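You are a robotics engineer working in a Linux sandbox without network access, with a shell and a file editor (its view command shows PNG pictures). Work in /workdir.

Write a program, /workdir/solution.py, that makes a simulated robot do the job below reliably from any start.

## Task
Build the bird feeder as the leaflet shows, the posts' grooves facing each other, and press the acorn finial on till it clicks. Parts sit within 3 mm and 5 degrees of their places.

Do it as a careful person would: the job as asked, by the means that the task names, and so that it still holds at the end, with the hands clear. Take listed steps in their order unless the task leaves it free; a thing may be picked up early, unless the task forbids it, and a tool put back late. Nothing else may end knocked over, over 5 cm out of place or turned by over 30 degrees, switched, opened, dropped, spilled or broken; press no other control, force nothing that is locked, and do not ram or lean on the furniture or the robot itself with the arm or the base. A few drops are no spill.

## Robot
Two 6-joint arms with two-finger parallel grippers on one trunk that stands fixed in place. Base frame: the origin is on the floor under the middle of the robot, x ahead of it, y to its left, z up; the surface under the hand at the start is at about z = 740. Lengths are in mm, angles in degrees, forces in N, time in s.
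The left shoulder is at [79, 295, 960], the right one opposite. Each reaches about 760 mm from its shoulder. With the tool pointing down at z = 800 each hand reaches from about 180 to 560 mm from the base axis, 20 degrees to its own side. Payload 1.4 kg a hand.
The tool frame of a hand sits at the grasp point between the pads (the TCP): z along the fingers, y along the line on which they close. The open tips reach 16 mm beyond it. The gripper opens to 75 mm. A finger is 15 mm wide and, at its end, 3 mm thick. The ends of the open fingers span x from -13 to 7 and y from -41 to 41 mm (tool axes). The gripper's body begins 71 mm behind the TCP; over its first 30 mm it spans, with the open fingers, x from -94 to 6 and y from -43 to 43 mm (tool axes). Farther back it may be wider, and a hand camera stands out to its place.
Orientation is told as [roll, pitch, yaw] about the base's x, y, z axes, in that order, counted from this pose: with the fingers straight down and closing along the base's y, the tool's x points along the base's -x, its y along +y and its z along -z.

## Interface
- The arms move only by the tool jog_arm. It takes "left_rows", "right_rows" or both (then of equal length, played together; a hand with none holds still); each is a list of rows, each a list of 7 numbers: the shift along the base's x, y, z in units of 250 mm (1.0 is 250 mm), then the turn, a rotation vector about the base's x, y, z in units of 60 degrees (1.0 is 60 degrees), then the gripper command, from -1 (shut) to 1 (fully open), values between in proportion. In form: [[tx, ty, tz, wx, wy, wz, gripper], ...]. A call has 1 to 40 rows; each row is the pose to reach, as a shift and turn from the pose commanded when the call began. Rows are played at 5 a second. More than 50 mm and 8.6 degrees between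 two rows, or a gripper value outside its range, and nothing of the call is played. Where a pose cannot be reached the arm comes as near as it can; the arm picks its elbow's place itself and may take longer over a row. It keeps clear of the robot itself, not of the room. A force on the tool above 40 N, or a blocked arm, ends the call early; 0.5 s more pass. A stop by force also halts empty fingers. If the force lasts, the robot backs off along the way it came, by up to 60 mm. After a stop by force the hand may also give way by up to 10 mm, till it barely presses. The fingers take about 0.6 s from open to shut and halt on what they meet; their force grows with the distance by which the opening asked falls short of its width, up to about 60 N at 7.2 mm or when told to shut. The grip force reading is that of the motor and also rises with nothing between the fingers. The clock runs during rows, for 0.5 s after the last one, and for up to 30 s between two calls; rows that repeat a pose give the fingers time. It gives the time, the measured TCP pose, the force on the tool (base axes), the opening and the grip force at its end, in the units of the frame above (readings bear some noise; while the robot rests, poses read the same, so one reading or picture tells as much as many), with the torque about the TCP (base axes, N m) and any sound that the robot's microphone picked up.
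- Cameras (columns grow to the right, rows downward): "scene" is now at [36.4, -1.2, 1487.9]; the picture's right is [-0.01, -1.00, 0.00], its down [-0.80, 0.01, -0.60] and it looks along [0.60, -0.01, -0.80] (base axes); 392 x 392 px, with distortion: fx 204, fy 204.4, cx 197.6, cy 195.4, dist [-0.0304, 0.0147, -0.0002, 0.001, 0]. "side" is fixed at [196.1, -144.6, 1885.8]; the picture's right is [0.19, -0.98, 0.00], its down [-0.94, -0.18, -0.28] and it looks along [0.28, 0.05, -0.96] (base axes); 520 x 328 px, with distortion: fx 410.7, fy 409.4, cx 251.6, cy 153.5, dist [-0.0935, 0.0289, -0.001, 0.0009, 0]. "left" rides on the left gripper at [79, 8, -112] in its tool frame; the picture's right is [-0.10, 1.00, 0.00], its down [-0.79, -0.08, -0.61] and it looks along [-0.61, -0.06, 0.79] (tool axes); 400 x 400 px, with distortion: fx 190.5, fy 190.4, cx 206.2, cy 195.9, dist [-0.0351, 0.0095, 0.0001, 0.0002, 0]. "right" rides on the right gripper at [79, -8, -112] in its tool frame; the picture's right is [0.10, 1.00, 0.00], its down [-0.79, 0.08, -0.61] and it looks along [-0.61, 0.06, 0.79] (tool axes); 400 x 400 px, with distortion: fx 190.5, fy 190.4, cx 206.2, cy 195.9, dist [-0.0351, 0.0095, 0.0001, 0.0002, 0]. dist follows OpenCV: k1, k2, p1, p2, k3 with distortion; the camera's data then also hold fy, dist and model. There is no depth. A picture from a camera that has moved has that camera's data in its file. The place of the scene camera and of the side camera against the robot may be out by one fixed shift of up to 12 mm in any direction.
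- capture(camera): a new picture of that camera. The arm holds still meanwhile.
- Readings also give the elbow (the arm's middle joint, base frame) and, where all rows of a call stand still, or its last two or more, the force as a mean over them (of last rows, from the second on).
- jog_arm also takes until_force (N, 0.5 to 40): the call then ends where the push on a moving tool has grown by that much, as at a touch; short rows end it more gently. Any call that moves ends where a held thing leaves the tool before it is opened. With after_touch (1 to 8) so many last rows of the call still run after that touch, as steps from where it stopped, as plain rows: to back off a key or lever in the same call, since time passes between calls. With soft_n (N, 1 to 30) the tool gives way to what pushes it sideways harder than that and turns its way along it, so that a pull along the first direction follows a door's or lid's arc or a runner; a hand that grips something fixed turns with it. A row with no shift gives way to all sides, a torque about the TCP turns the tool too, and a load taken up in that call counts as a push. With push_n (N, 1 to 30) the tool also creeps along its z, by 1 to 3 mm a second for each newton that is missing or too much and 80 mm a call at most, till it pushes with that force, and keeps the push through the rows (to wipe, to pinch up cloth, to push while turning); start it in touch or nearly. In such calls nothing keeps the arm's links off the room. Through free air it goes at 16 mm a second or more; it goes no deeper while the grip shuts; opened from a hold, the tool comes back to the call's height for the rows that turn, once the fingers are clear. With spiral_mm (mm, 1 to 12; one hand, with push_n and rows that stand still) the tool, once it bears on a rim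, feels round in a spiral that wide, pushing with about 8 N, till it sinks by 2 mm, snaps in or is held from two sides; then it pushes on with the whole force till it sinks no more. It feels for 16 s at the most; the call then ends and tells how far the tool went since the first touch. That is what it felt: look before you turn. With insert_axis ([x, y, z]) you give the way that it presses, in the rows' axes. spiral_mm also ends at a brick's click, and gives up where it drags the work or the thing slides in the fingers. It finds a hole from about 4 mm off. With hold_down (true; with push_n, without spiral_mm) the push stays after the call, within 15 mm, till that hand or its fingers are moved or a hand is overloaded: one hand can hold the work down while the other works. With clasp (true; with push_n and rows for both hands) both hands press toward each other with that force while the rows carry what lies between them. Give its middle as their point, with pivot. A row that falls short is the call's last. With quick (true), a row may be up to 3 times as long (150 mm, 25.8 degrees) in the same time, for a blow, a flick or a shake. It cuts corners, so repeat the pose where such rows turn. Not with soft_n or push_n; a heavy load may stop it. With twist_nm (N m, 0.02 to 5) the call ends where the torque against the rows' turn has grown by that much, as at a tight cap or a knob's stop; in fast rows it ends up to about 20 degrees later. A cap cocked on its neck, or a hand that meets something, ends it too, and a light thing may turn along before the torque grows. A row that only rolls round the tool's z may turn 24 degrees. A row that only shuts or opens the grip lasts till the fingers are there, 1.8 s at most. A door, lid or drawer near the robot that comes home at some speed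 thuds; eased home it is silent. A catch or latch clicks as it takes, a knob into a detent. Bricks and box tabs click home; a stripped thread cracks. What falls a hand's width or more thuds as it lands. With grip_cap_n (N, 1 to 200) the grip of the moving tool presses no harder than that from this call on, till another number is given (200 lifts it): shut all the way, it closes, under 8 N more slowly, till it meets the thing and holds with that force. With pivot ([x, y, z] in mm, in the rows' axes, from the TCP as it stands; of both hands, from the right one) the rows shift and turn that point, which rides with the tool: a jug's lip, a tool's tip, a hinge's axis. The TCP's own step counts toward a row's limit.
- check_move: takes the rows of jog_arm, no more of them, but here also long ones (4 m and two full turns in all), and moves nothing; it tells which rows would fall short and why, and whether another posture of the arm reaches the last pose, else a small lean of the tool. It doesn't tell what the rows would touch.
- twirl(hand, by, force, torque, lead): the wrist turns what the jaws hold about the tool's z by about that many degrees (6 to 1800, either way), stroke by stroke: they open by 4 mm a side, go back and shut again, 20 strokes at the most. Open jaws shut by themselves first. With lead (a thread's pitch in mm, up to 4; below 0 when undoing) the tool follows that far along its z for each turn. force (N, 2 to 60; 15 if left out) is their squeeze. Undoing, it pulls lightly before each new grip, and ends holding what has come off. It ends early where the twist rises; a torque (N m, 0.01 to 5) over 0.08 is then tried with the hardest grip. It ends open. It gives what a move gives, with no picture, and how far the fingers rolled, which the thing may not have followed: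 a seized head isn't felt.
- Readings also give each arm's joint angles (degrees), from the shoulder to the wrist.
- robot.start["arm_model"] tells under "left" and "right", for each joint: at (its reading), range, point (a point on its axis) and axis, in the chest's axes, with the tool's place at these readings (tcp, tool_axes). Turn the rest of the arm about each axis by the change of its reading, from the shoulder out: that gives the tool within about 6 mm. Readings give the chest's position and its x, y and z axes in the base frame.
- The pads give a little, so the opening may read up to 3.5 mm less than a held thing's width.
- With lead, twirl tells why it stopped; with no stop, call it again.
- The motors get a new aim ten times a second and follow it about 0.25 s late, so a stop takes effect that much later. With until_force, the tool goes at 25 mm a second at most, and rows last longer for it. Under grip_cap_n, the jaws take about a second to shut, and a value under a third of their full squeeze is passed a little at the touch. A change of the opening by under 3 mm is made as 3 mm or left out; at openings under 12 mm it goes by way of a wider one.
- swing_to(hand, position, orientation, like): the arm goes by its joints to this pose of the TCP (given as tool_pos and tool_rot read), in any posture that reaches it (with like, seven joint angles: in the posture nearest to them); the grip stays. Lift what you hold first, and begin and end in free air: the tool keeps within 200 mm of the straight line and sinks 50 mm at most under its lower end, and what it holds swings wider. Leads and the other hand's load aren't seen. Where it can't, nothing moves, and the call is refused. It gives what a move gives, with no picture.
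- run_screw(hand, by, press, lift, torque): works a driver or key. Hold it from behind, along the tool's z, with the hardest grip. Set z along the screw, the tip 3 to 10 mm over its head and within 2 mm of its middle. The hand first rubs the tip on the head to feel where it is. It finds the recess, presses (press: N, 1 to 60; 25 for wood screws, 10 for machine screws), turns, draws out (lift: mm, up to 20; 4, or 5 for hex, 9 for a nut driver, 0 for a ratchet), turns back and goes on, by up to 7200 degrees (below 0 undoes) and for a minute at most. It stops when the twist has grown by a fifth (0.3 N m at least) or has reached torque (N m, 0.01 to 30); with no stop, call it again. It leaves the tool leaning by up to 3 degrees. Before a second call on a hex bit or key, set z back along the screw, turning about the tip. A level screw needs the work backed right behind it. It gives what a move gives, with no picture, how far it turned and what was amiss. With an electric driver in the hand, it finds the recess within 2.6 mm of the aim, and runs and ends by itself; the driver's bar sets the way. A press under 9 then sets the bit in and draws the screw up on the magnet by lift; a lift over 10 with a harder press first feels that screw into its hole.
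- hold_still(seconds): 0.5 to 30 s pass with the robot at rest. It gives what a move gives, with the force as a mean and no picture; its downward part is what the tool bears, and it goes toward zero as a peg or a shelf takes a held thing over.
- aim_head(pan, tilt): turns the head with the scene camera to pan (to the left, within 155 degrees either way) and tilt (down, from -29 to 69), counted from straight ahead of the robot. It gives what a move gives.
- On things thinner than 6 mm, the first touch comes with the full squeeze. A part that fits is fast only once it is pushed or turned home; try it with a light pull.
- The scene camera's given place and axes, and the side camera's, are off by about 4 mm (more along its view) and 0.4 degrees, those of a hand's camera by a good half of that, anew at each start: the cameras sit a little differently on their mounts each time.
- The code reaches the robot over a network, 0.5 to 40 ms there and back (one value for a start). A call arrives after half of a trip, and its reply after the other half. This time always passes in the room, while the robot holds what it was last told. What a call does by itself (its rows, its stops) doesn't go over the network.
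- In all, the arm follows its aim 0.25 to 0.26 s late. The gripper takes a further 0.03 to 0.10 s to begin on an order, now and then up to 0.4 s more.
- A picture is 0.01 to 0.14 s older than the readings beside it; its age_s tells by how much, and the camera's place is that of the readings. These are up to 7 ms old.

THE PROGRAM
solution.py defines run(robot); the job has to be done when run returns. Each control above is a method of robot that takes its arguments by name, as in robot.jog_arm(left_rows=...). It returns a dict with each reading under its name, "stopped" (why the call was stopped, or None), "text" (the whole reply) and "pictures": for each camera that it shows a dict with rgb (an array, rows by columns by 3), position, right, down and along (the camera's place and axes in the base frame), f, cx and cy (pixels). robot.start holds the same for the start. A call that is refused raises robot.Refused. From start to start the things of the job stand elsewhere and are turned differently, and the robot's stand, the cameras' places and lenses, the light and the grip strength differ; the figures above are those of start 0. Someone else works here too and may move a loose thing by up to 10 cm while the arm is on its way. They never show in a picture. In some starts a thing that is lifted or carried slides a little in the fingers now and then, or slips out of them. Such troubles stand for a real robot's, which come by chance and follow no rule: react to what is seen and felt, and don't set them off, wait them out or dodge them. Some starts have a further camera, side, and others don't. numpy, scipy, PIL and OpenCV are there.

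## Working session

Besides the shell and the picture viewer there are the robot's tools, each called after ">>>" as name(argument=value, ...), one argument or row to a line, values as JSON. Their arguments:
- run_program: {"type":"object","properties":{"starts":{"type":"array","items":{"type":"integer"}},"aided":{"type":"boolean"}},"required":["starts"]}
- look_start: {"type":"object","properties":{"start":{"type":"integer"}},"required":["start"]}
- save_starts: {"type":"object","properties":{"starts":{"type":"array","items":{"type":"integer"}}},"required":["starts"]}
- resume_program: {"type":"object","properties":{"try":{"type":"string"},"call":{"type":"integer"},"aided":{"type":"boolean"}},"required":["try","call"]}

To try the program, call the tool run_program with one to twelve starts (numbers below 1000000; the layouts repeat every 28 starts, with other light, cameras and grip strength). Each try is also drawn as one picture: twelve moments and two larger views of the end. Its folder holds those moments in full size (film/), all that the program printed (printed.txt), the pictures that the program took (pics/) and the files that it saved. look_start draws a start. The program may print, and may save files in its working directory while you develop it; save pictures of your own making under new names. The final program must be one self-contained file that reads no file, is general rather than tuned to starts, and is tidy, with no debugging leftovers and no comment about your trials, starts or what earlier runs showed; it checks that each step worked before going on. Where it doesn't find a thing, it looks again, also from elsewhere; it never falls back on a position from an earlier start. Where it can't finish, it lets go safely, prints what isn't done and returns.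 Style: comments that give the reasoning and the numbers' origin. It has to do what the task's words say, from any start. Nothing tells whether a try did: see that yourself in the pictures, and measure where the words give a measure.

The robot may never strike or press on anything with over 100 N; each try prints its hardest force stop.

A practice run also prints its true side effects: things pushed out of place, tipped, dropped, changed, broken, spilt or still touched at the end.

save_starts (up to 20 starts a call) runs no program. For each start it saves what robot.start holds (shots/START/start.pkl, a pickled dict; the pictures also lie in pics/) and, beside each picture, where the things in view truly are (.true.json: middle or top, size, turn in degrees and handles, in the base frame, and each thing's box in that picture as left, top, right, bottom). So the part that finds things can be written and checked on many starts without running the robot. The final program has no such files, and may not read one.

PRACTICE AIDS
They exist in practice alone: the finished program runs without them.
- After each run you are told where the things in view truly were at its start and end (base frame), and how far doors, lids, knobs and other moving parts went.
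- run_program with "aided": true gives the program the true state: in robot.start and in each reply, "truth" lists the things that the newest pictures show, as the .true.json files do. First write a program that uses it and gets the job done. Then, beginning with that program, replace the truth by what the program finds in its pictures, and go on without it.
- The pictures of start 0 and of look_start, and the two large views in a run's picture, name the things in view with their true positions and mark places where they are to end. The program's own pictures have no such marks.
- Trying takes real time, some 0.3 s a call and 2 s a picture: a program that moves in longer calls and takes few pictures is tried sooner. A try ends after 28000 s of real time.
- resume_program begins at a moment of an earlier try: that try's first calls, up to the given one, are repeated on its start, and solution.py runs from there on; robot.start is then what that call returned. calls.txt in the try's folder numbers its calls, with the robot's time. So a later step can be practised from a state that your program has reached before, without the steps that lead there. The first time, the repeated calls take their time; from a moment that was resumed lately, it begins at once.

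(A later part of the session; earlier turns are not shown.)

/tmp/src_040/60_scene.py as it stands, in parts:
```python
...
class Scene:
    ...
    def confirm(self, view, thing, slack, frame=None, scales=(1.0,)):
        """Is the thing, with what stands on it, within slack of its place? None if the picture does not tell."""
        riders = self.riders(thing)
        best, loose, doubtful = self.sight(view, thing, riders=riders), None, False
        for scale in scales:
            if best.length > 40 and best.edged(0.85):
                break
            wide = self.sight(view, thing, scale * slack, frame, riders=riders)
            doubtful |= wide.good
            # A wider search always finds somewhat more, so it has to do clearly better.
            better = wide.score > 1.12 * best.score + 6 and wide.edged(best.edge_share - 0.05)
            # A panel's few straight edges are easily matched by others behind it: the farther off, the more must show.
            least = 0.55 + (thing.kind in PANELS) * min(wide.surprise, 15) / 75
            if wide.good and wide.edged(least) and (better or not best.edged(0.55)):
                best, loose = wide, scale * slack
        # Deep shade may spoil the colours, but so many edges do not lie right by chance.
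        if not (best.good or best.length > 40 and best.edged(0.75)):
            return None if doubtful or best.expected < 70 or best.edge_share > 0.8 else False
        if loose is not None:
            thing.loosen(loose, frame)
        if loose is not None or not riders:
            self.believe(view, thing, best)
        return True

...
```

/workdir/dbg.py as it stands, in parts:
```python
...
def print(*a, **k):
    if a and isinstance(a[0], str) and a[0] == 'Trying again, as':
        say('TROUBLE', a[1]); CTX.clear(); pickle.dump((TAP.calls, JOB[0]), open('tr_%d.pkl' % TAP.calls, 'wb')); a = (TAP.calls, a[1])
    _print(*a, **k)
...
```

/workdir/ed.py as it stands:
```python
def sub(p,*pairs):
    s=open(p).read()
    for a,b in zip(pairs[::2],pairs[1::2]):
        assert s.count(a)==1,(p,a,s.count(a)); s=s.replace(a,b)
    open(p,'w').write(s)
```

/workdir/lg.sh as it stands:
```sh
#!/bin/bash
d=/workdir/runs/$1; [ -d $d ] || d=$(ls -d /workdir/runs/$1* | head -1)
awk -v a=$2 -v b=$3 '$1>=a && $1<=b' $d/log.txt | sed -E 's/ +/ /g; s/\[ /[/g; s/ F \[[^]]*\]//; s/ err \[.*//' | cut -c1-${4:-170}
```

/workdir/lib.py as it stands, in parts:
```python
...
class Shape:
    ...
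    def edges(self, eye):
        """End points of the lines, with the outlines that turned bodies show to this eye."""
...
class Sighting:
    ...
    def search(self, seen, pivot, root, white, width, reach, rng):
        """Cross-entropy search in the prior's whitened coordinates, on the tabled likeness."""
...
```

>>> run_program(
  starts=[178,1036,1089,1025,1047,1054,1010,1051,1083,1024,1032,1022],
)

```text
start 178: the program ran to its end; ended at 643 s after 321 calls; force stops 0; side effects: none; picture: runs/045_start178/film.png
truly, at the start (base frame, mm): feeder base middle [318.0, 13.0, 758.0], turned -9.0 degrees; seed cone middle [512.0, -6.0, 758.0], turned -140.0 degrees; grooved post middle [559.0, 373.0, 813.0], turned -115.0 degrees; grooved post middle [533.0, 318.0, 813.0], turned -115.0 degrees; grooved post middle [508.0, 264.0, 813.0], turned -115.0 degrees; grooved post middle [482.0, 210.0, 813.0], turned -115.0 degrees; port wall middle [254.0, 350.0, 797.0], turned 17.0 degrees; window pane middle [290.0, 236.0, 797.0], turned 17.0 degrees; port wall middle [272.0, 293.0, 797.0], turned 17.0 degrees; window pane middle [308.0, 178.0, 797.0], turned 17.0 degrees; top frame middle [309.0, -399.0, 746.0], turned 4.0 degrees; feeder roof middle [537.0, -385.0, 787.0], turned 40.0 degrees; round cupola roof middle [581.0, -114.0, 749.0], turned -35.0 degrees; acorn finial middle [422.0, -134.0, 752.0], turned -150.0 degrees; panel rack middle [281.0, 264.0, 754.0], turned -73.0 degrees; post rack middle [520.0, 291.0, 753.0], turned -115.0 degrees
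truly, at the end (base frame, mm): feeder base middle [318.0, 13.0, 758.0], turned -9.0 degrees; seed cone middle [318.0, 13.0, 782.0], turned -130.0 degrees; grooved post middle [276.0, 71.0, 811.0], turned -99.0 degrees; grooved post middle [260.0, -28.0, 811.0], turned -9.0 degrees; grooved post middle [375.0, 55.0, 811.0], turned 171.0 degrees; grooved post middle [359.0, -44.0, 811.0], turned 81.0 degrees; port wall middle [367.0, 6.0, 813.0], turned -99.0 degrees; window pane middle [326.0, 63.0, 813.0], turned -9.0 degrees; port wall middle [268.0, 22.0, 813.0], turned -99.0 degrees; window pane middle [310.0, -36.0, 813.0], turned -9.0 degrees; top frame middle [317.0, 14.0, 870.0], turned 171.0 degrees; feeder roof middle [317.0, 14.0, 915.0], turned 171.0 degrees; round cupola roof middle [316.0, 14.0, 943.0], turned -15.0 degrees; acorn finial middle [317.0, 14.0, 970.0], turned -129.0 degrees; panel rack middle [281.0, 264.0, 754.0], turned -73.0 degrees; post rack middle [520.0, 291.0, 753.0], turned -115.0 degrees
115 the left hand met something
The feeder is built, and the acorn has clicked.
calls 321 pics 82 sim 643 real 798 cpu 45

start 1036: the program ran to its end; ended at 877 s after 412 calls; force stops 0; side effects: none; picture: runs/045_start1036/film.png
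truly, at the start (base frame, mm): feeder base middle [483.0, -33.0, 758.0], turned -1.0 degrees; seed cone middle [563.0, -239.0, 758.0], turned -150.0 degrees; grooved post middle [652.0, 326.0, 813.0], turned -88.0 degrees; grooved post middle [654.0, 266.0, 813.0], turned -88.0 degrees; grooved post middle [656.0, 206.0, 813.0], turned -88.0 degrees; grooved post middle [658.0, 146.0, 813.0], turned -88.0 degrees; port wall middle [366.0, 320.0, 797.0], turned 5.0 degrees; window pane middle [377.0, 200.0, 797.0], turned 5.0 degrees; port wall middle [372.0, 260.0, 797.0], turned 5.0 degrees; window pane middle [383.0, 141.0, 797.0], turned 5.0 degrees; top frame middle [487.0, -485.0, 746.0], turned -113.0 degrees; feeder roof middle [709.0, -407.0, 787.0], turned 60.0 degrees; round cupola roof middle [420.0, -267.0, 749.0], turned -95.0 degrees; acorn finial middle [623.0, -171.0, 752.0], turned -22.0 degrees; panel rack middle [374.0, 230.0, 754.0], turned -85.0 degrees; post rack middle [655.0, 236.0, 753.0], turned -88.0 degrees
truly, at the end (base frame, mm): feeder base middle [443.0, -33.0, 758.0], turned 11.0 degrees; seed cone middle [444.0, -33.0, 782.0], turned -97.0 degrees; grooved post middle [384.0, 7.0, 811.0], turned -79.0 degrees; grooved post middle [404.0, -92.0, 811.0], turned 11.0 degrees; grooved post middle [483.0, 26.0, 811.0], turned -169.0 degrees; grooved post middle [502.0, -72.0, 811.0], turned 101.0 degrees; port wall middle [434.0, 17.0, 813.0], turned 11.0 degrees; window pane middle [395.0, -42.0, 813.0], turned -79.0 degrees; port wall middle [454.0, -81.0, 813.0], turned 11.0 degrees; window pane middle [492.0, -23.0, 813.0], turned -78.0 degrees; top frame middle [444.0, -32.0, 870.0], turned -79.0 degrees; feeder roof middle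 [445.0, -33.0, 915.0], turned 101.0 degrees; round cupola roof middle [445.0, -33.0, 943.0], turned -70.0 degrees; acorn finial middle [445.0, -33.0, 970.0], turned -169.0 degrees; panel rack middle [374.0, 230.0, 754.0], turned -85.0 degrees
283 the frame is not where it was
314 the base is not where it was
322 the base is not where it was
The feeder is built, and the acorn has clicked.
calls 412 pics 115 sim 877 real 1037 cpu 77

start 1089: the program ran to its end; ended at 688 s after 337 calls; force stops 0; side effects: none; picture: runs/045_start1089/film.png
truly, at the start (base frame, mm): feeder base middle [496.0, 89.0, 758.0], turned 3.0 degrees; seed cone middle [438.0, -63.0, 758.0], turned -97.0 degrees; grooved post middle [519.0, 468.0, 813.0], turned -82.0 degrees; grooved post middle [528.0, 408.0, 813.0], turned -82.0 degrees; grooved post middle [536.0, 349.0, 813.0], turned -82.0 degrees; grooved post middle [545.0, 290.0, 813.0], turned -82.0 degrees; port wall middle [397.0, 421.0, 797.0], turned -11.0 degrees; window pane middle [375.0, 303.0, 797.0], turned -11.0 degrees; port wall middle [386.0, 362.0, 797.0], turned -11.0 degrees; window pane middle [363.0, 244.0, 797.0], turned -11.0 degrees; top frame middle [442.0, -285.0, 746.0], turned -79.0 degrees; feeder roof middle [663.0, -239.0, 787.0], turned -37.0 degrees; round cupola roof middle [392.0, -153.0, 749.0], turned -15.0 degrees; acorn finial middle [350.0, 43.0, 752.0], turned 93.0 degrees; panel rack middle [380.0, 332.0, 754.0], turned -101.0 degrees; post rack middle [532.0, 379.0, 753.0], turned -82.0 degrees
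truly, at the end (base frame, mm): feeder base middle [490.0, 85.0, 758.0], turned 30.0 degrees; seed cone middle [489.0, 84.0, 782.0], turned -60.0 degrees; grooved post middle [421.0, 103.0, 811.0], turned -60.0 degrees; grooved post middle [508.0, 153.0, 811.0], turned -150.0 degrees; grooved post middle [471.0, 17.0, 811.0], turned 30.0 degrees; grooved post middle [558.0, 66.0, 811.0], turned 121.0 degrees; port wall middle [515.0, 42.0, 813.0], turned 30.0 degrees; window pane middle [447.0, 60.0, 813.0], turned -60.0 degrees; port wall middle [465.0, 128.0, 813.0], turned 30.0 degrees; window pane middle [532.0, 110.0, 813.0], turned -60.0 degrees; top frame middle [489.0, 85.0, 870.0], turned -60.0 degrees; feeder roof middle [488.0, 85.0, 915.0], turned 30.0 degrees; round cupola roof middle [488.0, 86.0, 943.0], turned 17.0 degrees; acorn finial middle [488.0, 85.0, 970.0], turned 150.0 degrees; panel rack middle [380.0, 332.0, 754.0], turned -101.0 degrees; post rack middle [531.0, 379.0, 753.0], turned -82.0 degrees
The feeder is built, and the acorn has clicked.
calls 337 pics 91 sim 688 real 878 cpu 52

start 1025: the program ran to its end; ended at 924 s after 427 calls; force stops 0; side effects: none; picture: runs/045_start1025/film.png
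truly, at the start (base frame, mm): feeder base middle [485.0, -4.0, 758.0], turned -90.0 degrees; seed cone middle [659.0, -206.0, 758.0], turned 84.0 degrees; grooved post middle [515.0, 389.0, 813.0], turned -77.0 degrees; grooved post middle [528.0, 331.0, 813.0], turned -77.0 degrees; grooved post middle [541.0, 272.0, 813.0], turned -77.0 degrees; grooved post middle [555.0, 214.0, 813.0], turned -77.0 degrees; port wall middle [389.0, 318.0, 797.0], turned -8.0 degrees; window pane middle [372.0, 199.0, 797.0], turned -8.0 degrees; port wall middle [380.0, 258.0, 797.0], turned -8.0 degrees; window pane middle [364.0, 139.0, 797.0], turned -8.0 degrees; top frame middle [357.0, -291.0, 746.0], turned 6.0 degrees; feeder roof middle [526.0, -368.0, 787.0], turned -87.0 degrees; round cupola roof middle [329.0, 19.0, 749.0], turned 115.0 degrees; acorn finial middle [471.0, -160.0, 752.0], turned -103.0 degrees; panel rack middle [376.0, 228.0, 754.0], turned -98.0 degrees; post rack middle [535.0, 301.0, 753.0], turned -77.0 degrees
truly, at the end (base frame, mm): feeder base middle [515.0, -10.0, 758.0], turned -63.0 degrees; seed cone middle [514.0, -10.0, 782.0], turned 150.0 degrees; grooved post middle [448.0, 11.0, 811.0], turned -62.0 degrees; grooved post middle [537.0, 58.0, 811.0], turned -153.0 degrees; grooved post middle [583.0, -32.0, 811.0], turned 118.0 degrees; grooved post middle [493.0, -78.0, 811.0], turned 26.0 degrees; port wall middle [493.0, 35.0, 813.0], turned 27.0 degrees; window pane middle [471.0, -33.0, 813.0], turned -63.0 degrees; port wall middle [539.0, -54.0, 813.0], turned 27.0 degrees; window pane middle [559.0, 12.0, 813.0], turned -63.0 degrees; top frame middle [515.0, -10.0, 870.0], turned 27.0 degrees; feeder roof middle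 [516.0, -11.0, 915.0], turned -63.0 degrees; round cupola roof middle [516.0, -10.0, 943.0], turned 63.0 degrees; acorn finial middle [516.0, -11.0, 970.0], turned -167.0 degrees; panel rack middle [376.0, 229.0, 754.0], turned -98.0 degrees
371 the acorn is not where it was
The feeder is built, and the acorn has clicked.
calls 427 pics 115 sim 924 real 1044 cpu 93

start 1047: the program ran to its end; ended at 726 s after 353 calls; force stops 0; side effects: none; picture: runs/045_start1047/film.png
truly, at the start (base frame, mm): feeder base middle [417.0, 92.0, 758.0], turned 0.0 degrees; seed cone middle [595.0, -173.0, 758.0], turned 104.0 degrees; grooved post middle [558.0, 335.0, 813.0], turned -86.0 degrees; grooved post middle [562.0, 275.0, 813.0], turned -86.0 degrees; grooved post middle [566.0, 216.0, 813.0], turned -86.0 degrees; grooved post middle [570.0, 156.0, 813.0], turned -86.0 degrees; port wall middle [378.0, 411.0, 797.0], turned 5.0 degrees; window pane middle [388.0, 291.0, 797.0], turned 5.0 degrees; port wall middle [383.0, 351.0, 797.0], turned 5.0 degrees; window pane middle [392.0, 232.0, 797.0], turned 5.0 degrees; top frame middle [403.0, -225.0, 746.0], turned -178.0 degrees; feeder roof middle [598.0, -394.0, 787.0], turned -112.0 degrees; round cupola roof middle [632.0, -50.0, 749.0], turned -117.0 degrees; acorn finial middle [348.0, -82.0, 752.0], turned -138.0 degrees; panel rack middle [385.0, 321.0, 754.0], turned -85.0 degrees; post rack middle [564.0, 245.0, 753.0], turned -86.0 degrees
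truly, at the end (base frame, mm): feeder base middle [417.0, 92.0, 758.0], turned 0.0 degrees; seed cone middle [417.0, 91.0, 782.0], turned 145.0 degrees; grooved post middle [366.0, 142.0, 811.0], turned -90.0 degrees; grooved post middle [366.0, 42.0, 811.0], turned 1.0 degrees; grooved post middle [467.0, 142.0, 811.0], turned 180.0 degrees; grooved post middle [466.0, 42.0, 811.0], turned 89.0 degrees; port wall middle [466.0, 91.0, 813.0], turned -90.0 degrees; window pane middle [415.0, 143.0, 813.0], turned 0.0 degrees; port wall middle [366.0, 92.0, 813.0], turned -90.0 degrees; window pane middle [416.0, 42.0, 813.0], turned 0.0 degrees; top frame middle [416.0, 92.0, 870.0], turned -90.0 degrees; feeder roof middle [416.0, 93.0, 915.0], turned 0.0 degrees; round cupola roof middle [416.0, 93.0, 943.0], turned -85.0 degrees; acorn finial middle [416.0, 93.0, 970.0], turned -149.0 degrees; panel rack middle [385.0, 321.0, 754.0], turned -85.0 degrees
The feeder is built, and the acorn has clicked.
calls 353 pics 97 sim 726 real 908 cpu 62

start 1054: the program ran to its end; ended at 773 s after 371 calls; force stops 0; side effects: none; picture: runs/045_start1054/film.png
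truly, at the start (base frame, mm): feeder base middle [457.0, -24.0, 758.0], turned 113.0 degrees; seed cone middle [467.0, -255.0, 758.0], turned -96.0 degrees; grooved post middle [606.0, 338.0, 813.0], turned -89.0 degrees; grooved post middle [607.0, 278.0, 813.0], turned -89.0 degrees; grooved post middle [609.0, 218.0, 813.0], turned -89.0 degrees; grooved post middle [610.0, 158.0, 813.0], turned -89.0 degrees; port wall middle [369.0, 324.0, 797.0], turned 24.0 degrees; window pane middle [419.0, 215.0, 797.0], turned 24.0 degrees; port wall middle [394.0, 269.0, 797.0], turned 24.0 degrees; window pane middle [444.0, 160.0, 797.0], turned 24.0 degrees; top frame middle [347.0, -396.0, 746.0], turned -73.0 degrees; feeder roof middle [551.0, -436.0, 787.0], turned 78.0 degrees; round cupola roof middle [550.0, -214.0, 749.0], turned 120.0 degrees; acorn finial middle [343.0, -242.0, 752.0], turned 140.0 degrees; panel rack middle [407.0, 242.0, 754.0], turned -66.0 degrees
truly, at the end (base frame, mm): feeder base middle [457.0, -24.0, 758.0], turned 113.0 degrees; seed cone middle [457.0, -24.0, 782.0], turned -64.0 degrees; grooved post middle [391.0, 2.0, 811.0], turned -67.0 degrees; grooved post middle [483.0, 42.0, 811.0], turned -157.0 degrees; grooved post middle [430.0, -90.0, 811.0], turned 23.0 degrees; grooved post middle [523.0, -50.0, 811.0], turned 113.0 degrees; port wall middle [437.0, 22.0, 813.0], turned 23.0 degrees; window pane middle [411.0, -43.0, 813.0], turned -67.0 degrees; port wall middle [477.0, -70.0, 813.0], turned 23.0 degrees; window pane middle [503.0, -3.0, 813.0], turned -66.0 degrees; top frame middle [456.0, -23.0, 870.0], turned -67.0 degrees; feeder roof middle [456.0, -24.0, 915.0], turned 113.0 degrees; round cupola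 roof middle [456.0, -24.0, 943.0], turned 165.0 degrees; acorn finial middle [456.0, -24.0, 970.0], turned -143.0 degrees; panel rack middle [407.0, 242.0, 754.0], turned -66.0 degrees
The feeder is built, and the acorn has clicked.
calls 371 pics 101 sim 773 real 938 cpu 54

start 1010: the program ran to its end; ended at 638 s after 291 calls; force stops 0; side effects: none; picture: runs/045_start1010/film.png
truly, at the start (base frame, mm): feeder base middle [376.0, -16.0, 758.0], turned 116.0 degrees; seed cone middle [516.0, -189.0, 758.0], turned 18.0 degrees; grooved post middle [437.0, 346.0, 813.0], turned -81.0 degrees; grooved post middle [446.0, 287.0, 813.0], turned -81.0 degrees; grooved post middle [455.0, 227.0, 813.0], turned -81.0 degrees; grooved post middle [464.0, 168.0, 813.0], turned -81.0 degrees; port wall middle [311.0, 357.0, 797.0], turned -17.0 degrees; window pane middle [276.0, 242.0, 797.0], turned -17.0 degrees; port wall middle [293.0, 299.0, 797.0], turned -17.0 degrees; window pane middle [259.0, 184.0, 797.0], turned -17.0 degrees; top frame middle [326.0, -362.0, 746.0], turned 77.0 degrees; feeder roof middle [539.0, -450.0, 787.0], turned -101.0 degrees; round cupola roof middle [403.0, -232.0, 749.0], turned 15.0 degrees; acorn finial middle [527.0, 27.0, 752.0], turned -88.0 degrees; panel rack middle [285.0, 270.0, 754.0], turned -107.0 degrees; post rack middle [451.0, 257.0, 753.0], turned -81.0 degrees
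truly, at the end (base frame, mm): feeder base middle [376.0, -16.0, 758.0], turned 116.0 degrees; seed cone middle [377.0, -15.0, 782.0], turned 37.0 degrees; grooved post middle [309.0, 7.0, 811.0], turned -62.0 degrees; grooved post middle [399.0, 52.0, 811.0], turned -154.0 degrees; grooved post middle [444.0, -38.0, 811.0], turned 115.0 degrees; grooved post middle [354.0, -83.0, 811.0], turned 26.0 degrees; port wall middle [399.0, -60.0, 813.0], turned 27.0 degrees; window pane middle [421.0, 8.0, 813.0], turned -64.0 degrees; port wall middle [355.0, 30.0, 813.0], turned -154.0 degrees; window pane middle [332.0, -37.0, 813.0], turned -64.0 degrees; top frame middle [377.0, -15.0, 870.0], turned -153.0 degrees; feeder roof middle [377.0, -14.0, 915.0], turned -63.0 degrees; round cupola roof middle [377.0, -15.0, 943.0], turned 54.0 degrees; acorn finial middle [377.0, -14.0, 970.0], turned -169.0 degrees; panel rack middle [285.0, 270.0, 754.0], turned -107.0 degrees; post rack middle [450.0, 257.0, 753.0], turned -81.0 degrees
The feeder is built, and the acorn has clicked.
calls 291 pics 81 sim 638 real 769 cpu 45

start 1051: the program ran to its end; ended at 893 s after 421 calls; force stops 0; side effects: none; picture: runs/045_start1051/film.png
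truly, at the start (base frame, mm): feeder base middle [598.0, 14.0, 758.0], turned 129.0 degrees; seed cone middle [378.0, 50.0, 758.0], turned 154.0 degrees; grooved post middle [527.0, 373.0, 813.0], turned -83.0 degrees; grooved post middle [535.0, 314.0, 813.0], turned -83.0 degrees; grooved post middle [542.0, 254.0, 813.0], turned -83.0 degrees; grooved post middle [549.0, 194.0, 813.0], turned -83.0 degrees; port wall middle [422.0, 431.0, 797.0], turned -4.0 degrees; window pane middle [414.0, 311.0, 797.0], turned -4.0 degrees; port wall middle [418.0, 371.0, 797.0], turned -4.0 degrees; window pane middle [410.0, 251.0, 797.0], turned -4.0 degrees; top frame middle [423.0, -381.0, 746.0], turned 92.0 degrees; feeder roof middle [595.0, -370.0, 787.0], turned 177.0 degrees; round cupola roof middle [514.0, -198.0, 749.0], turned -165.0 degrees; acorn finial middle [596.0, -243.0, 752.0], turned 108.0 degrees; panel rack middle [416.0, 341.0, 754.0], turned -94.0 degrees
truly, at the end (base frame, mm): feeder base middle [525.0, -9.0, 758.0], turned 116.0 degrees; seed cone middle [525.0, -8.0, 782.0], turned 110.0 degrees; grooved post middle [459.0, 15.0, 811.0], turned -63.0 degrees; grooved post middle [549.0, 59.0, 811.0], turned -154.0 degrees; grooved post middle [502.0, -76.0, 811.0], turned 24.0 degrees; grooved post middle [593.0, -32.0, 811.0], turned 116.0 degrees; port wall middle [548.0, -53.0, 813.0], turned 26.0 degrees; window pane middle [571.0, 13.0, 813.0], turned -64.0 degrees; port wall middle [504.0, 37.0, 813.0], turned 26.0 degrees; window pane middle [481.0, -31.0, 813.0], turned -64.0 degrees; top frame middle [525.0, -9.0, 870.0], turned 116.0 degrees; feeder roof middle [525.0, -10.0, 915.0], turned -154.0 degrees; round cupola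 roof middle [525.0, -10.0, 943.0], turned -176.0 degrees; acorn finial middle [525.0, -10.0, 970.0], turned -121.0 degrees; panel rack middle [416.0, 341.0, 754.0], turned -94.0 degrees
309 the frame is not where it was
The feeder is built, and the acorn has clicked.
calls 421 pics 114 sim 893 real 1042 cpu 77

start 1083: the program ran to its end; ended at 743 s after 351 calls; force stops 0; side effects: none; picture: runs/045_start1083/film.png
truly, at the start (base frame, mm): feeder base middle [400.0, -40.0, 758.0], turned 76.0 degrees; seed cone middle [558.0, 64.0, 758.0], turned -74.0 degrees; grooved post middle [569.0, 403.0, 813.0], turned -72.0 degrees; grooved post middle [587.0, 346.0, 813.0], turned -72.0 degrees; grooved post middle [606.0, 289.0, 813.0], turned -72.0 degrees; grooved post middle [624.0, 232.0, 813.0], turned -72.0 degrees; port wall middle [409.0, 325.0, 797.0], turned -4.0 degrees; window pane middle [400.0, 205.0, 797.0], turned -4.0 degrees; port wall middle [405.0, 265.0, 797.0], turned -4.0 degrees; window pane middle [396.0, 145.0, 797.0], turned -4.0 degrees; top frame middle [385.0, -416.0, 746.0], turned 0.0 degrees; feeder roof middle [569.0, -341.0, 787.0], turned -71.0 degrees; round cupola roof middle [610.0, -65.0, 749.0], turned 54.0 degrees; acorn finial middle [322.0, -197.0, 752.0], turned 22.0 degrees; panel rack middle [402.0, 235.0, 754.0], turned -94.0 degrees
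truly, at the end (base frame, mm): feeder base middle [400.0, -40.0, 758.0], turned 76.0 degrees; seed cone middle [400.0, -39.0, 782.0], turned -71.0 degrees; grooved post middle [340.0, -77.0, 811.0], turned -13.0 degrees; grooved post middle [437.0, -100.0, 811.0], turned 77.0 degrees; grooved post middle [461.0, -2.0, 811.0], turned 168.0 degrees; grooved post middle [363.0, 21.0, 811.0], turned -104.0 degrees; port wall middle [351.0, -28.0, 813.0], turned -103.0 degrees; window pane middle [411.0, 9.0, 813.0], turned -14.0 degrees; port wall middle [449.0, -51.0, 813.0], turned -104.0 degrees; window pane middle [388.0, -88.0, 813.0], turned -13.0 degrees; top frame middle [401.0, -39.0, 870.0], turned 77.0 degrees; feeder roof middle [401.0, -40.0, 915.0], turned -13.0 degrees; round cupola roof middle [401.0, -39.0, 943.0], turned 55.0 degrees; acorn finial middle [401.0, -40.0, 970.0], turned 153.0 degrees; panel rack middle [402.0, 235.0, 754.0], turned -94.0 degrees
The feeder is built, and the acorn has clicked.
calls 351 pics 96 sim 743 real 884 cpu 53

start 1024: the program ran to its end; ended at 757 s after 362 calls; force stops 0; side effects: none; picture: runs/045_start1024/film.png
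truly, at the start (base frame, mm): feeder base middle [499.0, 26.0, 758.0], turned -73.0 degrees; seed cone middle [660.0, 130.0, 758.0], turned 72.0 degrees; grooved post middle [616.0, 441.0, 813.0], turned -86.0 degrees; grooved post middle [620.0, 381.0, 813.0], turned -86.0 degrees; grooved post middle [625.0, 321.0, 813.0], turned -86.0 degrees; grooved post middle [629.0, 261.0, 813.0], turned -86.0 degrees; port wall middle [480.0, 452.0, 797.0], turned -5.0 degrees; window pane middle [469.0, 333.0, 797.0], turned -5.0 degrees; port wall middle [474.0, 392.0, 797.0], turned -5.0 degrees; window pane middle [463.0, 273.0, 797.0], turned -5.0 degrees; top frame middle [389.0, -362.0, 746.0], turned 97.0 degrees; feeder roof middle [675.0, -320.0, 787.0], turned -6.0 degrees; round cupola roof middle [350.0, -164.0, 749.0], turned -149.0 degrees; acorn finial middle [456.0, -231.0, 752.0], turned -154.0 degrees; panel rack middle [472.0, 362.0, 754.0], turned -95.0 degrees
truly, at the end (base frame, mm): feeder base middle [498.0, 26.0, 758.0], turned -73.0 degrees; seed cone middle [498.0, 25.0, 782.0], turned 62.0 degrees; grooved post middle [436.0, 60.0, 811.0], turned -73.0 degrees; grooved post middle [465.0, -37.0, 811.0], turned 17.0 degrees; grooved post middle [532.0, 88.0, 811.0], turned -163.0 degrees; grooved post middle [561.0, -7.0, 811.0], turned 107.0 degrees; port wall middle [514.0, -22.0, 813.0], turned 17.0 degrees; window pane middle [546.0, 41.0, 813.0], turned -73.0 degrees; port wall middle [485.0, 74.0, 813.0], turned 16.0 degrees; window pane middle [450.0, 12.0, 813.0], turned -73.0 degrees; top frame middle [499.0, 26.0, 870.0], turned 107.0 degrees; feeder roof middle [499.0, 27.0, 915.0], turned 17.0 degrees; round cupola roof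 middle [499.0, 27.0, 943.0], turned -118.0 degrees; acorn finial middle [499.0, 27.0, 970.0], turned -148.0 degrees; panel rack middle [471.0, 362.0, 754.0], turned -95.0 degrees
263 the frame is not where it was
The feeder is built, and the acorn has clicked.
calls 362 pics 101 sim 757 real 868 cpu 53

start 1032: the program ran to its end; ended at 878 s after 414 calls; force stops 0; side effects: none; picture: runs/045_start1032/film.png
truly, at the start (base frame, mm): feeder base middle [446.0, -119.0, 758.0], turned -161.0 degrees; seed cone middle [624.0, -53.0, 758.0], turned 27.0 degrees; grooved post middle [552.0, 224.0, 813.0], turned -102.0 degrees; grooved post middle [539.0, 165.0, 813.0], turned -102.0 degrees; grooved post middle [527.0, 106.0, 813.0], turned -102.0 degrees; grooved post middle [514.0, 48.0, 813.0], turned -102.0 degrees; port wall middle [339.0, 292.0, 797.0], turned 10.0 degrees; window pane middle [360.0, 174.0, 797.0], turned 10.0 degrees; port wall middle [349.0, 233.0, 797.0], turned 10.0 degrees; window pane middle [370.0, 115.0, 797.0], turned 10.0 degrees; top frame middle [344.0, -513.0, 746.0], turned -21.0 degrees; feeder roof middle [637.0, -457.0, 787.0], turned 172.0 degrees; round cupola roof middle [459.0, -290.0, 749.0], turned 83.0 degrees; acorn finial middle [272.0, -222.0, 752.0], turned 112.0 degrees; panel rack middle [354.0, 203.0, 754.0], turned -80.0 degrees; post rack middle [533.0, 136.0, 753.0], turned -102.0 degrees
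truly, at the end (base frame, mm): feeder base middle [446.0, -119.0, 758.0], turned -161.0 degrees; seed cone middle [446.0, -119.0, 782.0], turned 64.0 degrees; grooved post middle [383.0, -88.0, 811.0], turned -71.0 degrees; grooved post middle [477.0, -55.0, 811.0], turned -160.0 degrees; grooved post middle [416.0, -183.0, 811.0], turned 19.0 degrees; grooved post middle [510.0, -149.0, 811.0], turned 110.0 degrees; port wall middle [430.0, -72.0, 813.0], turned 19.0 degrees; window pane middle [399.0, -135.0, 813.0], turned -71.0 degrees; port wall middle [464.0, -166.0, 813.0], turned 19.0 degrees; window pane middle [493.0, -101.0, 813.0], turned -71.0 degrees; top frame middle [446.0, -118.0, 870.0], turned 20.0 degrees; feeder roof middle [447.0, -118.0, 915.0], turned -160.0 degrees; round cupola roof middle [446.0, -118.0, 943.0], turned 105.0 degrees; acorn finial middle [447.0, -118.0, 970.0], turned -159.0 degrees; panel rack middle [354.0, 203.0, 754.0], turned -80.0 degrees
23 the cone is not where it was
317 the frame is not where it was
The feeder is built, and the acorn has clicked.
calls 414 pics 112 sim 878 real 977 cpu 61

start 1022: the program ran to its end; ended at 826 s after 393 calls; force stops 0; side effects: none; picture: runs/045_start1022/film.png
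truly, at the start (base frame, mm): feeder base middle [492.0, -34.0, 758.0], turned 76.0 degrees; seed cone middle [657.0, -33.0, 758.0], turned 69.0 degrees; grooved post middle [537.0, 362.0, 813.0], turned -90.0 degrees; grooved post middle [538.0, 302.0, 813.0], turned -90.0 degrees; grooved post middle [538.0, 242.0, 813.0], turned -90.0 degrees; grooved post middle [538.0, 182.0, 813.0], turned -90.0 degrees; port wall middle [401.0, 303.0, 797.0], turned -2.0 degrees; window pane middle [398.0, 183.0, 797.0], turned -2.0 degrees; port wall middle [399.0, 243.0, 797.0], turned -2.0 degrees; window pane middle [396.0, 124.0, 797.0], turned -2.0 degrees; top frame middle [429.0, -253.0, 746.0], turned -87.0 degrees; feeder roof middle [571.0, -462.0, 787.0], turned 64.0 degrees; round cupola roof middle [321.0, -76.0, 749.0], turned 26.0 degrees; acorn finial middle [582.0, -202.0, 752.0], turned -58.0 degrees; panel rack middle [398.0, 213.0, 754.0], turned -92.0 degrees
truly, at the end (base frame, mm): feeder base middle [498.0, -31.0, 758.0], turned 118.0 degrees; seed cone middle [499.0, -30.0, 782.0], turned 106.0 degrees; grooved post middle [431.0, -9.0, 811.0], turned -62.0 degrees; grooved post middle [520.0, 37.0, 811.0], turned -152.0 degrees; grooved post middle [477.0, -98.0, 811.0], turned 26.0 degrees; grooved post middle [566.0, -52.0, 811.0], turned 117.0 degrees; port wall middle [476.0, 14.0, 813.0], turned 27.0 degrees; window pane middle [455.0, -54.0, 813.0], turned -62.0 degrees; port wall middle [522.0, -75.0, 813.0], turned 28.0 degrees; window pane middle [543.0, -8.0, 813.0], turned -62.0 degrees; top frame middle [498.0, -31.0, 870.0], turned -62.0 degrees; feeder roof middle [498.0, -31.0, 915.0], turned 118.0 degrees; round cupola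 roof middle [498.0, -32.0, 943.0], turned -28.0 degrees; acorn finial middle [498.0, -31.0, 970.0], turned -140.0 degrees; panel rack middle [398.0, 213.0, 754.0], turned -92.0 degrees
The feeder is built, and the acorn has clicked.
calls 393 pics 106 sim 826 real 958 cpu 64
```

```bash
cd /workdir; echo "== 178"; ./lg.sh 045_start178 110 121 135 | grep -v "pic " | head -24; echo "== 1036"; ./lg.sh 045_start1036 308 330 135 | grep -vE "travel|line" | head -30
```

```text
== 178
 110 214.2 grip 42.0 gap 42.1 rel [0. 0. 0.] [0. 0. 0.] gap 42.1
 111 215.9 line l miss [1.4 0.1 1.9] rel [0. 0. 0.] [0. 0. 0.] gap 42.1 
 112 215.9 confirm base True 2433/0.88/0.86/2 
 112 215.9 confirm post True 315/0.77/0.87/0 rel [-0.2 -0.3 0.4] [0.1 -0. 0. ] gap 42.1 doubt [0.4, 0.3, 0.7, 0.2, 0.3, 0.7]
 112 215.9 misfit 0.20 
 112 215.9 SEATED rel [-0.2 -0.3 0.4] [0.1 -0. 0. ] gap 42.1
 112 215.9 CHECKPOINT 05
 112 215.9 PICK wall left tilt 10 [252.2 352.3 796.9]
 113 221.0 travel l [242.6 349.5 882.5] q [15.2 -18.3 140.7 43.7 1. 2.8]
 114 221.0 confirm panel rack True 1857/0.88/0.84/9 
 114 221.0 confirm wall True 278/0.83/0.95/2 
 115 222.0 !! None ["left hand out of reach, approached as far as the arm can: row 1 (row 1: the arm would meet the robot's body; short
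 115 222.0 line l miss [3.8 1.8 -22.7] STOPPED
 115 222.0 TROUBLE the left hand met something
 115 222.0 PICK wall left tilt 5 [252. 352.1 796.9]
 116 223.2 travel l [246.5 351. 882.3] q [15.3 -11.4 136.2 46.8 1.2 2.8]
 117 223.2 confirm panel rack True 1818/0.91/0.85/2 
 117 223.2 confirm wall True 272/0.85/0.95/0 
 118 224.9 line l miss [1.2 -0.3 0.4] 
 119 224.9 confirm panel rack True 1847/0.89/0.80/3 
 119 224.9 confirm wall True 303/0.80/0.95/1 
 120 226.4 line l miss [1.8 0.1 1.1] 
 121 228.0 grip 0 gap 3.1 
== 1036
 309 643.4 pic 85 
 309 643.4 confirm roof True 1516/0.88/0.97/4 
 311 646.3 grip 0 gap 37.4 
 312 648.0 SEAT roof [452.7 -21.1 868.1]
 314 653.4 confirm base False 328/0.50/0.92/1 
 314 653.4 TROUBLE the base is not where it was
 314 653.4 RECOVER base 0
 315 655.0 RELOCATE base
 317 660.2 pic 87 panel:231/0.90/0 post :164/0.94/0 roof:227/0.90/1 
 317 660.2 find base True [453.3 -20.9 758. ] 11
 319 668.1 pic 88 panel:198/1.00/3 roof:156/0.82/1 
 319 668.1 find base True [453.8 -22.4 758. ] 12
 319 668.1 SEAT roof [454.2 -22.5 868.1]
 322 682.7 confirm base False 315/0.51/0.93/0 
 322 682.7 TROUBLE the base is not where it was
 322 682.7 RECOVER base 0
 323 684.3 RELOCATE base
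 325 689.5 pic 90 panel:231/0.92/0 post :164/0.96/0 roof:226/0.90/1 
 325 689.5 find base True [454.5 -21.7 758. ] 11
 327 697.5 pic 91 panel:199/1.00/1 roof:156/0.88/0 
 327 697.5 find base True [455.7 -23.7 758. ] 12
 327 697.5 SEAT roof [456.2 -23.8 868.1]
 330 712.2 confirm base True 294/0.66/0.90/0 
 330 712.2 pic 92 frame:287/0.62/3 rel [-1.7 -0.3 32.7] [-0.3 0.2 0.6] gap 37.4
 330 712.2 confirm roof True 1549/0.80/0.91/7 rel [-1.5 -0.2 33.2] [-0.4 -0.3 0.2] gap 37.4 doubt [0.2, 0.1, 0.2, 0.1, 0.2, 0.2]
```

```bash
cd /workdir && cat > /tmp/st4.py <<'EOF'
import glob, re
for f in sorted(glob.glob('/workdir/runs/0[234]*/log.txt')):
    run = f.split('/')[-2]
    if int(run[:3]) < 28 or int(run[:3]) in (36, 37, 38): continue
    L = [re.sub(r' +', ' ', l).replace('[ ', '[') for l in open(f)]
    for i, l in enumerate(L):
        m = re.search(r'confirm (base|panel rack|post rack|roof|frame) False (\S+)', l)
        if m and 'TROUBLE' in L[i + 1]:
            before = next((re.search(r'\[(\S+) (\S+)', x).groups() for x in L[i::-1] if re.search(r'(PICK|SEAT) ', x)), None)
            after = [re.search(r'\[(\S+) (\S+)', x).groups() for x in L[i:] if re.search(r'(PICK|SEAT) ', x)][:1]
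            d = (sum((float(a) - float(b)) ** 2 for a, b in zip(before, after[0])) ** .5) if after else -1
            print(run[:3], run[9:], m.group(1), m.group(2), 'moved %.0f' % d, end=' | ')
print()
EOF
python3 /tmp/st4.py
```

```text
028 125 roof 1428/0.29/0.43/4 moved 59 | 029 112 base 1306/0.45/0.56/6 moved 1 | 029 116 base 2215/0.75/0.94/52 moved 1 | 033 147 frame 1227/0.25/0.29/4 moved 75 | 033 155 frame 1226/0.50/0.72/9 moved 1 | 035 160 base 246/0.28/0.54/1 moved 1 | 039 179 base 345/0.41/0.95/1 moved 1 | 045 1024 frame 1150/0.09/0.23/1 moved 91 | 045 1032 frame 1285/0.14/0.25/1 moved 90 | 045 1036 base 328/0.50/0.92/1 moved 2 | 045 1036 base 315/0.51/0.93/0 moved 2 | 
```

```bash
cd /workdir && cat > /tmp/e4.py <<'EOF'
import sys; sys.path.insert(0, '/workdir')
from ed import sub
sub('src/60_scene.py',
'''            return None if doubtful or best.expected < 70 or best.edge_share > 0.8 else False
''',
'''            # Right edges alone tell neither way, nor do right colours where the riders' shade dims the edges.
            doubtful |= best.edge_share > 0.8 or bool(riders) and best.colour_share > 0.85
            return None if doubtful or best.expected < 70 else False
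''')
EOF
python3 /tmp/e4.py && ./build.sh dbg.py prog.py; cat src/80_fitting.py | sed -n 5,140p
```

```text
#
# The joints stick and slip, so a part lands 1 to 3 mm from its aim, and the
# seats leave it 0.5 to 1.5 mm. But the wrist is soft (some 0.15 N per mm),
# so it is safe to aim a few mm through a wall and let that guide the part;
# and the readings tell to 0.5 mm whether it has sunk in. The forces stay
# under 1 N sideways, as about 2 N would slide the base.
# ---------------------------------------------------------------------------

SUNK = 3.0   # mm under the mouth: more than a part that stands on the rim can seem to be


class Fitting:
    def __init__(self, arm, seat):
        self.arm, self.part, self.seat = arm, arm.load, seat

    def tool(self, height, aside=(0, 0), lean=(0, 0), corner=(0, 0), yaw=0.0):
        """The hand's pose with a corner of the part's foot so high over the mouth, leaning about that corner."""
        leaning = nudge(np.array([0, 0, 0, -lean[1], lean[0], yaw]), (*corner, 0))
        return self.seat.pose @ shift(*aside, self.seat.depth + height) @ leaning @ inverse(self.part.local)

    def height(self, corner=(0, 0)):
        return carry(inverse(self.seat.pose) @ self.part.pose, (*corner, 0))[2] - self.seat.depth

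    def stroke(self, legs, corner=(0, 0)):
        """Legs are (pose, force in the seat's axes, rows). Tells whether the corner ended in the seat."""
        axes = self.seat.pose[:3, :3]
        if not self.arm.stroke([(pose, axes @ force, rows) for pose, force, rows in legs],
                               carry(self.part.local, (*corner, 0))):
            raise Jammed(f"the {self.part.kind} met something")
        return self.height(corner) < -SUNK

    def ease(self, pose):
        """How well the arm can take this pose: the higher the better, under 0 not at all."""
        arm = self.arm
        read = arm.solve(pose)
        if read is None:
            return -1.0
        gap = arm.clearance(read, bare_hand(None), arm.scene.obstacles(arm), 25.0)
        return min(joint_room(read), gap - 4, 15.0)

    def choose(self, poses):
        """A corner whose poses the arm takes with ease; by chance, so that a retry differs."""
        ways = np.array(CORNERS)
        eases = np.array([min(map(self.ease, poses(way))) for way in ways])
        return ways[(eases * self.arm.scene.rng.uniform(0.6, 1, len(ways))).argmax()]

    def touch(self, pose_at, corner):
        """Set a corner down from straight above, till the readings show it at the mouth."""
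        self.arm.settle(pose_at(5), carry(self.part.local, (*corner, 0)), (2.0, 2.0, 4.0))
        for depth in (2.0, 3.0, 5.0):
            self.stroke([(pose_at(-depth), NO_FORCE, 3)], corner)
            if self.height(corner) < 0.3:
                break

    def peck(self, aside):
        """Straight down onto a pin, whose chamfer centres the part."""
        return self.stroke([(self.tool(6, aside), NO_FORCE, 4), (self.tool(-7, aside), NO_FORCE, 5),
                            (self.tool(-7, aside), -0.5 * UP, 1)])

    def corner_first(self, aside, half, lean):
        """Dip one corner of a square plug well inside the hole, slide it into the hole's corner, and stand it up."""
        def pose(way, height, outward, angle=lean):
            return self.tool(height, aside + way * outward, way * angle, way * half)

        way = self.choose(lambda way: [pose(way, 5, -3.5), pose(way, -3.5, 2.5)])
        self.touch(lambda height: pose(way, height, -3.5), way * half)
        push = np.array([*(0.45 * way), -0.5])
        self.stroke([(pose(way, -3, -3.5), -0.5 * UP, 1), (pose(way, -3.5, 2), push, 5),
                     (pose(way, -5, 1.5, 0), push, 6), (pose(way, -8, 1, 0), -0.7 * UP, 3)], way * half)
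        return self.height(-way * half) < -SUNK

    def between_posts(self, aside):
        """Lead a panel into both grooves from the side.

        A post leans by up to 6 mm at the lightest touch, so it cannot guide a corner from above. But
        one that an edge holds aside falls upright as soon as that edge is swept past its groove.
        """
        def pose(way, height, outward, across=0.0, lean=12):
            return self.tool(height, aside + way * (outward, across), (way[0] * lean, 0), way * (PANEL_HALF, 0))

        way = self.choose(lambda way: [pose(way, 6, -6.5), pose(way, -11, 7.5, 0, 0)])
        corner = way * (PANEL_HALF, 0)
        # The panel is 4.3 mm longer at each end than the gap; this lean keeps its other end over the pin.
        self.arm.settle(pose(way, 6, -6.5), carry(self.part.local, (*corner, 0)), (1.7, 2.5, 4.0))
        if not any(self.stroke([(pose(way, -depth, -6.5), NO_FORCE, 4)], corner) for depth in (5, 6, 8)):
            return False
        sweep = [(pose(way, -8, -2, across), NO_FORCE, rows) for across, rows in ((0, 3), (3.5, 3), (-3.5, 6), (0, 3))]
        # Pushing that post aside makes room for the other end.
        stand_up = [(pose(way, -9, 7.5, 0, 10), NO_FORCE, 4), (pose(way, -11, 7.5, 0, 0), NO_FORCE, 6)]
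        if not self.stroke(sweep + stand_up, -corner):
            return False
        self.sweep(12, way * (1, 3.5))
        return True

    def sweep(self, depth, aside):
        """Wag a panel's foot across the grooves, so that both its edges drop into them."""
        along, across = aside
        self.stroke([(self.tool(-depth, (along, y)), NO_FORCE, rows)
                     for y, rows in ((0, 4), (across, 3), (-across, 6), (across / 2, 5), (0, 2))])

    def enter(self, aside):
        """One try at getting the part's foot into the seat, aimed so many mm aside."""
        if self.part.kind == "post":
            return self.corner_first(aside, 7, 7)
        if self.part.kind == "roof":
            return self.corner_first(aside, 37, 2.5)
        return self.between_posts(aside) if self.part.kind in PANELS else self.peck(aside)

    def lower(self):
        """Down to the bottom of the seat with a light push, and a wiggle if it binds. Tells whether it got there."""
        home = self.tool(-self.seat.depth)
        if self.part.kind in PANELS:
            # On top of a post it would turn in the fingers under a long push; a short one only makes the hand swerve.
            probe = self.tool(-min(36, self.seat.depth))
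            self.stroke([(probe, NO_FORCE, 5)])
            if np.linalg.norm(self.arm.miss(probe, self.part.local[:3, 3])[:3]) > 10:
                return False
        for attempt, way in enumerate(CORNERS):
            rows = int((self.height() + self.seat.depth) / 7) + 2
            self.stroke([(home, NO_FORCE, rows), (home, -1.5 * UP, 2)])
            short = self.height() + self.seat.depth
            # A panel that keeps stopping a little short has slid in the fingers; the look after letting go will tell.
            if short < (5 + attempt if self.part.kind in PANELS else 1.8):
                return True
            if self.part.kind in PANELS:
                # An edge that has missed its groove wedges 9 mm or more over the floor.
                self.stroke([(self.tool(-20), NO_FORCE, 12)])
                self.sweep(14, np.multiply(way, (1, 5)))
            else:
                self.stroke([(self.tool(-self.seat.depth, way), -3 * UP, 3), (home, -3 * UP, 2)])
        return self.height() + self.seat.depth < 4

    def lift(self):
        """Straight back out of the seat, as far over its mouth as the arm reaches."""
        heights = [height for height in (HOVER, 16, 10) if self.arm.solve(self.tool(height), -1) is not None]
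        self.arm.line(self.tool(max(heights, default=5)), 8)
```

```bash
cd /workdir && echo "== 176"; ./lg.sh 039_start176 378 445 125 | grep -E "PICK|SEAT|ENTER|LOWER|TROUBLE|confirm acorn" | sed -E 's/ gap .*//; s/^ //' | awk '/ENTER/{printf " %s", $5; next} {printf "\n%s", $0}' | head -30; echo; echo "== 179"; ./lg.sh 039_start179 315 380 125 | grep -E "PICK|SEAT|ENTER|LOWER|TROUBLE|confirm cupola" | sed -E 's/ gap .*//; s/^ //' | awk '/ENTER/{printf " %s", $5; next} {printf "\n%s", $0}' | head -30
```

```text
== 176

380 795.7 confirm acorn True 108/1.00/0.59/1 rel [-0.5 0.3 33.7] [-0.3 0.3 0.1]
382 803.1 confirm acorn True 78/1.00/0.66/4 rel [-0.8 0.4 32.9] [-0.2 0.6 0.2]
384 804.5 confirm acorn True 108/0.99/0.59/0 rel [-0.9 0. 22.4] [0.1 -0.2 -0.1] False False False
390 816.2 confirm acorn True 60/1.00/0.64/0 rel [-0.2 -0.2 30.4] [-0. -0.4 0.1]
392 817.6 confirm acorn True 108/1.00/0.61/1 rel [-0.2 0. 25.4] [-0.1 -0.1 0.1] False False False
398 829.1 confirm acorn True 78/1.00/0.71/2 rel [0.6 -0.4 30.3] [0.1 -0.3 0. ]
400 830.4 confirm acorn True 107/0.97/0.59/1 rel [-1.4 -0.4 26.7] [-0.1 0.3 0.2] False False False
406 841.9 confirm acorn True 77/1.00/0.68/2 rel [0.3 -0.4 30.6] [0. -0.5 0.1]
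408 843.3 confirm acorn True 107/1.00/0.60/1 rel [-1.2 0.2 26.2] [-0.1 0. -0.2] False False False
412 853.6 SEAT acorn [349. -135.6 750.9]
416 873.4 confirm acorn True 104/0.83/0.99/0 rel [0.4 1.2 24.5] [0.1 -0.5 -0.2]
417 875.7 LOWER acorn True
420 879.0 confirm acorn True 118/0.95/1.00/11 rel [1.2 -1. -6.4] [-1. 2.2 0. ]
420 879.0 SEATED rel [1.2 -1. -6.4] [-1. 2.2 0. ]
420 879.0 TROUBLE the acorn does not go in
420 879.0 PICK acorn right tilt 58 [342.7 -125.9 753.2]
422 880.7 confirm acorn True 116/1.00/1.00/5 
424 882.5 confirm acorn True 132/1.00/1.00/2 
427 887.3 SEAT acorn [490.6 -49.9 952. ]
430 899.0 confirm acorn True 109/1.00/0.71/1 rel [1.4 -0.5 32.5] [-0.4 -1.2 0.2]
432 906.3 confirm acorn True 81/1.00/0.67/0 rel [1.9 -0.4 32.3] [-0.3 -1.5 0.2]
434 907.7 confirm acorn True 109/0.98/0.68/0 rel [0.5 0.7 23.7] [0.1 -0.3 -0.1] False True
437 915.0 LOWER acorn True
440 918.3 confirm acorn True 118/1.00/0.97/9 rel [-0.1 0.1 1.5] [-0. -0.1 -0. ]
440 918.3 SEATED rel [-0.1 0.1 1.5] [-0. -0.1 -0. ]
443 929.0 confirm acorn True 118/0.94/1.00/0 
445 930.9 confirm acorn True 140/0.99/0.97/0 
== 179

315 651.4 confirm cupola True 85/0.85/0.86/1 rel [1.8 -0.4 51. ] [0. 0.1 -0.1]
317 652.9 confirm cupola True 256/0.81/0.83/0 rel [-0.3 -1.5 39.2] [-0.3 0.2 0.2] False False False
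321 663.1 SEAT cupola [413.8 87.6 933.9]
324 669.8 confirm cupola True 258/0.78/0.85/0 rel [1.2 -0.3 52.8] [-0.1 -0.1 0. ]
326 671.3 confirm cupola True 254/0.82/0.82/1 rel [0.1 0.7 39.9] [-0. 0.4 0.1] False False False
332 686.7 confirm cupola True 82/0.87/0.93/0 rel [0.9 0.5 51.5] [-0.5 1. 0.4]
335 689.2 confirm cupola True 254/0.77/0.86/5 rel [-1.3 0.1 38.8] [0.3 -0.2 0.2] False False False
341 700.6 confirm cupola True 81/0.86/0.89/1 rel [0.5 0.1 51.3] [0.1 0.2 0. ]
343 701.9 confirm cupola True 254/0.80/0.84/0 rel [-1.2 0.4 40. ] [0. -0.6 -0.1] False False False
349 713.3 confirm cupola True 85/0.83/0.90/1 rel [1.6 1.5 50.8] [0. 0.2 0.2]
352 715.7 confirm cupola True 253/0.79/0.85/0 rel [-0.1 0.2 39.7] [-0.1 -0. 0.2] True
354 720.7 LOWER cupola True
357 723.9 confirm cupola True 219/0.94/0.83/2 rel [0.4 -0.2 -0.1] [0.1 0.4 -0. ]
357 723.9 SEATED rel [0.4 -0.2 -0.1] [0.1 0.4 -0. ]
357 723.9 TROUBLE the cupola does not go in
357 723.9 PICK acorn right tilt 88 [343.2 -87.5 751.7]
365 753.1 SEAT acorn [420. -358. 750.9]
368 761.6 LOWER acorn True
371 764.8 SEATED rel [1.6 1.9 0. ] [-0. -0. 0.]
371 764.8 PICK acorn right tilt 63 [421.9 -340.1 753.1]
378 777.0 SEAT acorn [412.6 93.4 951.9]
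```

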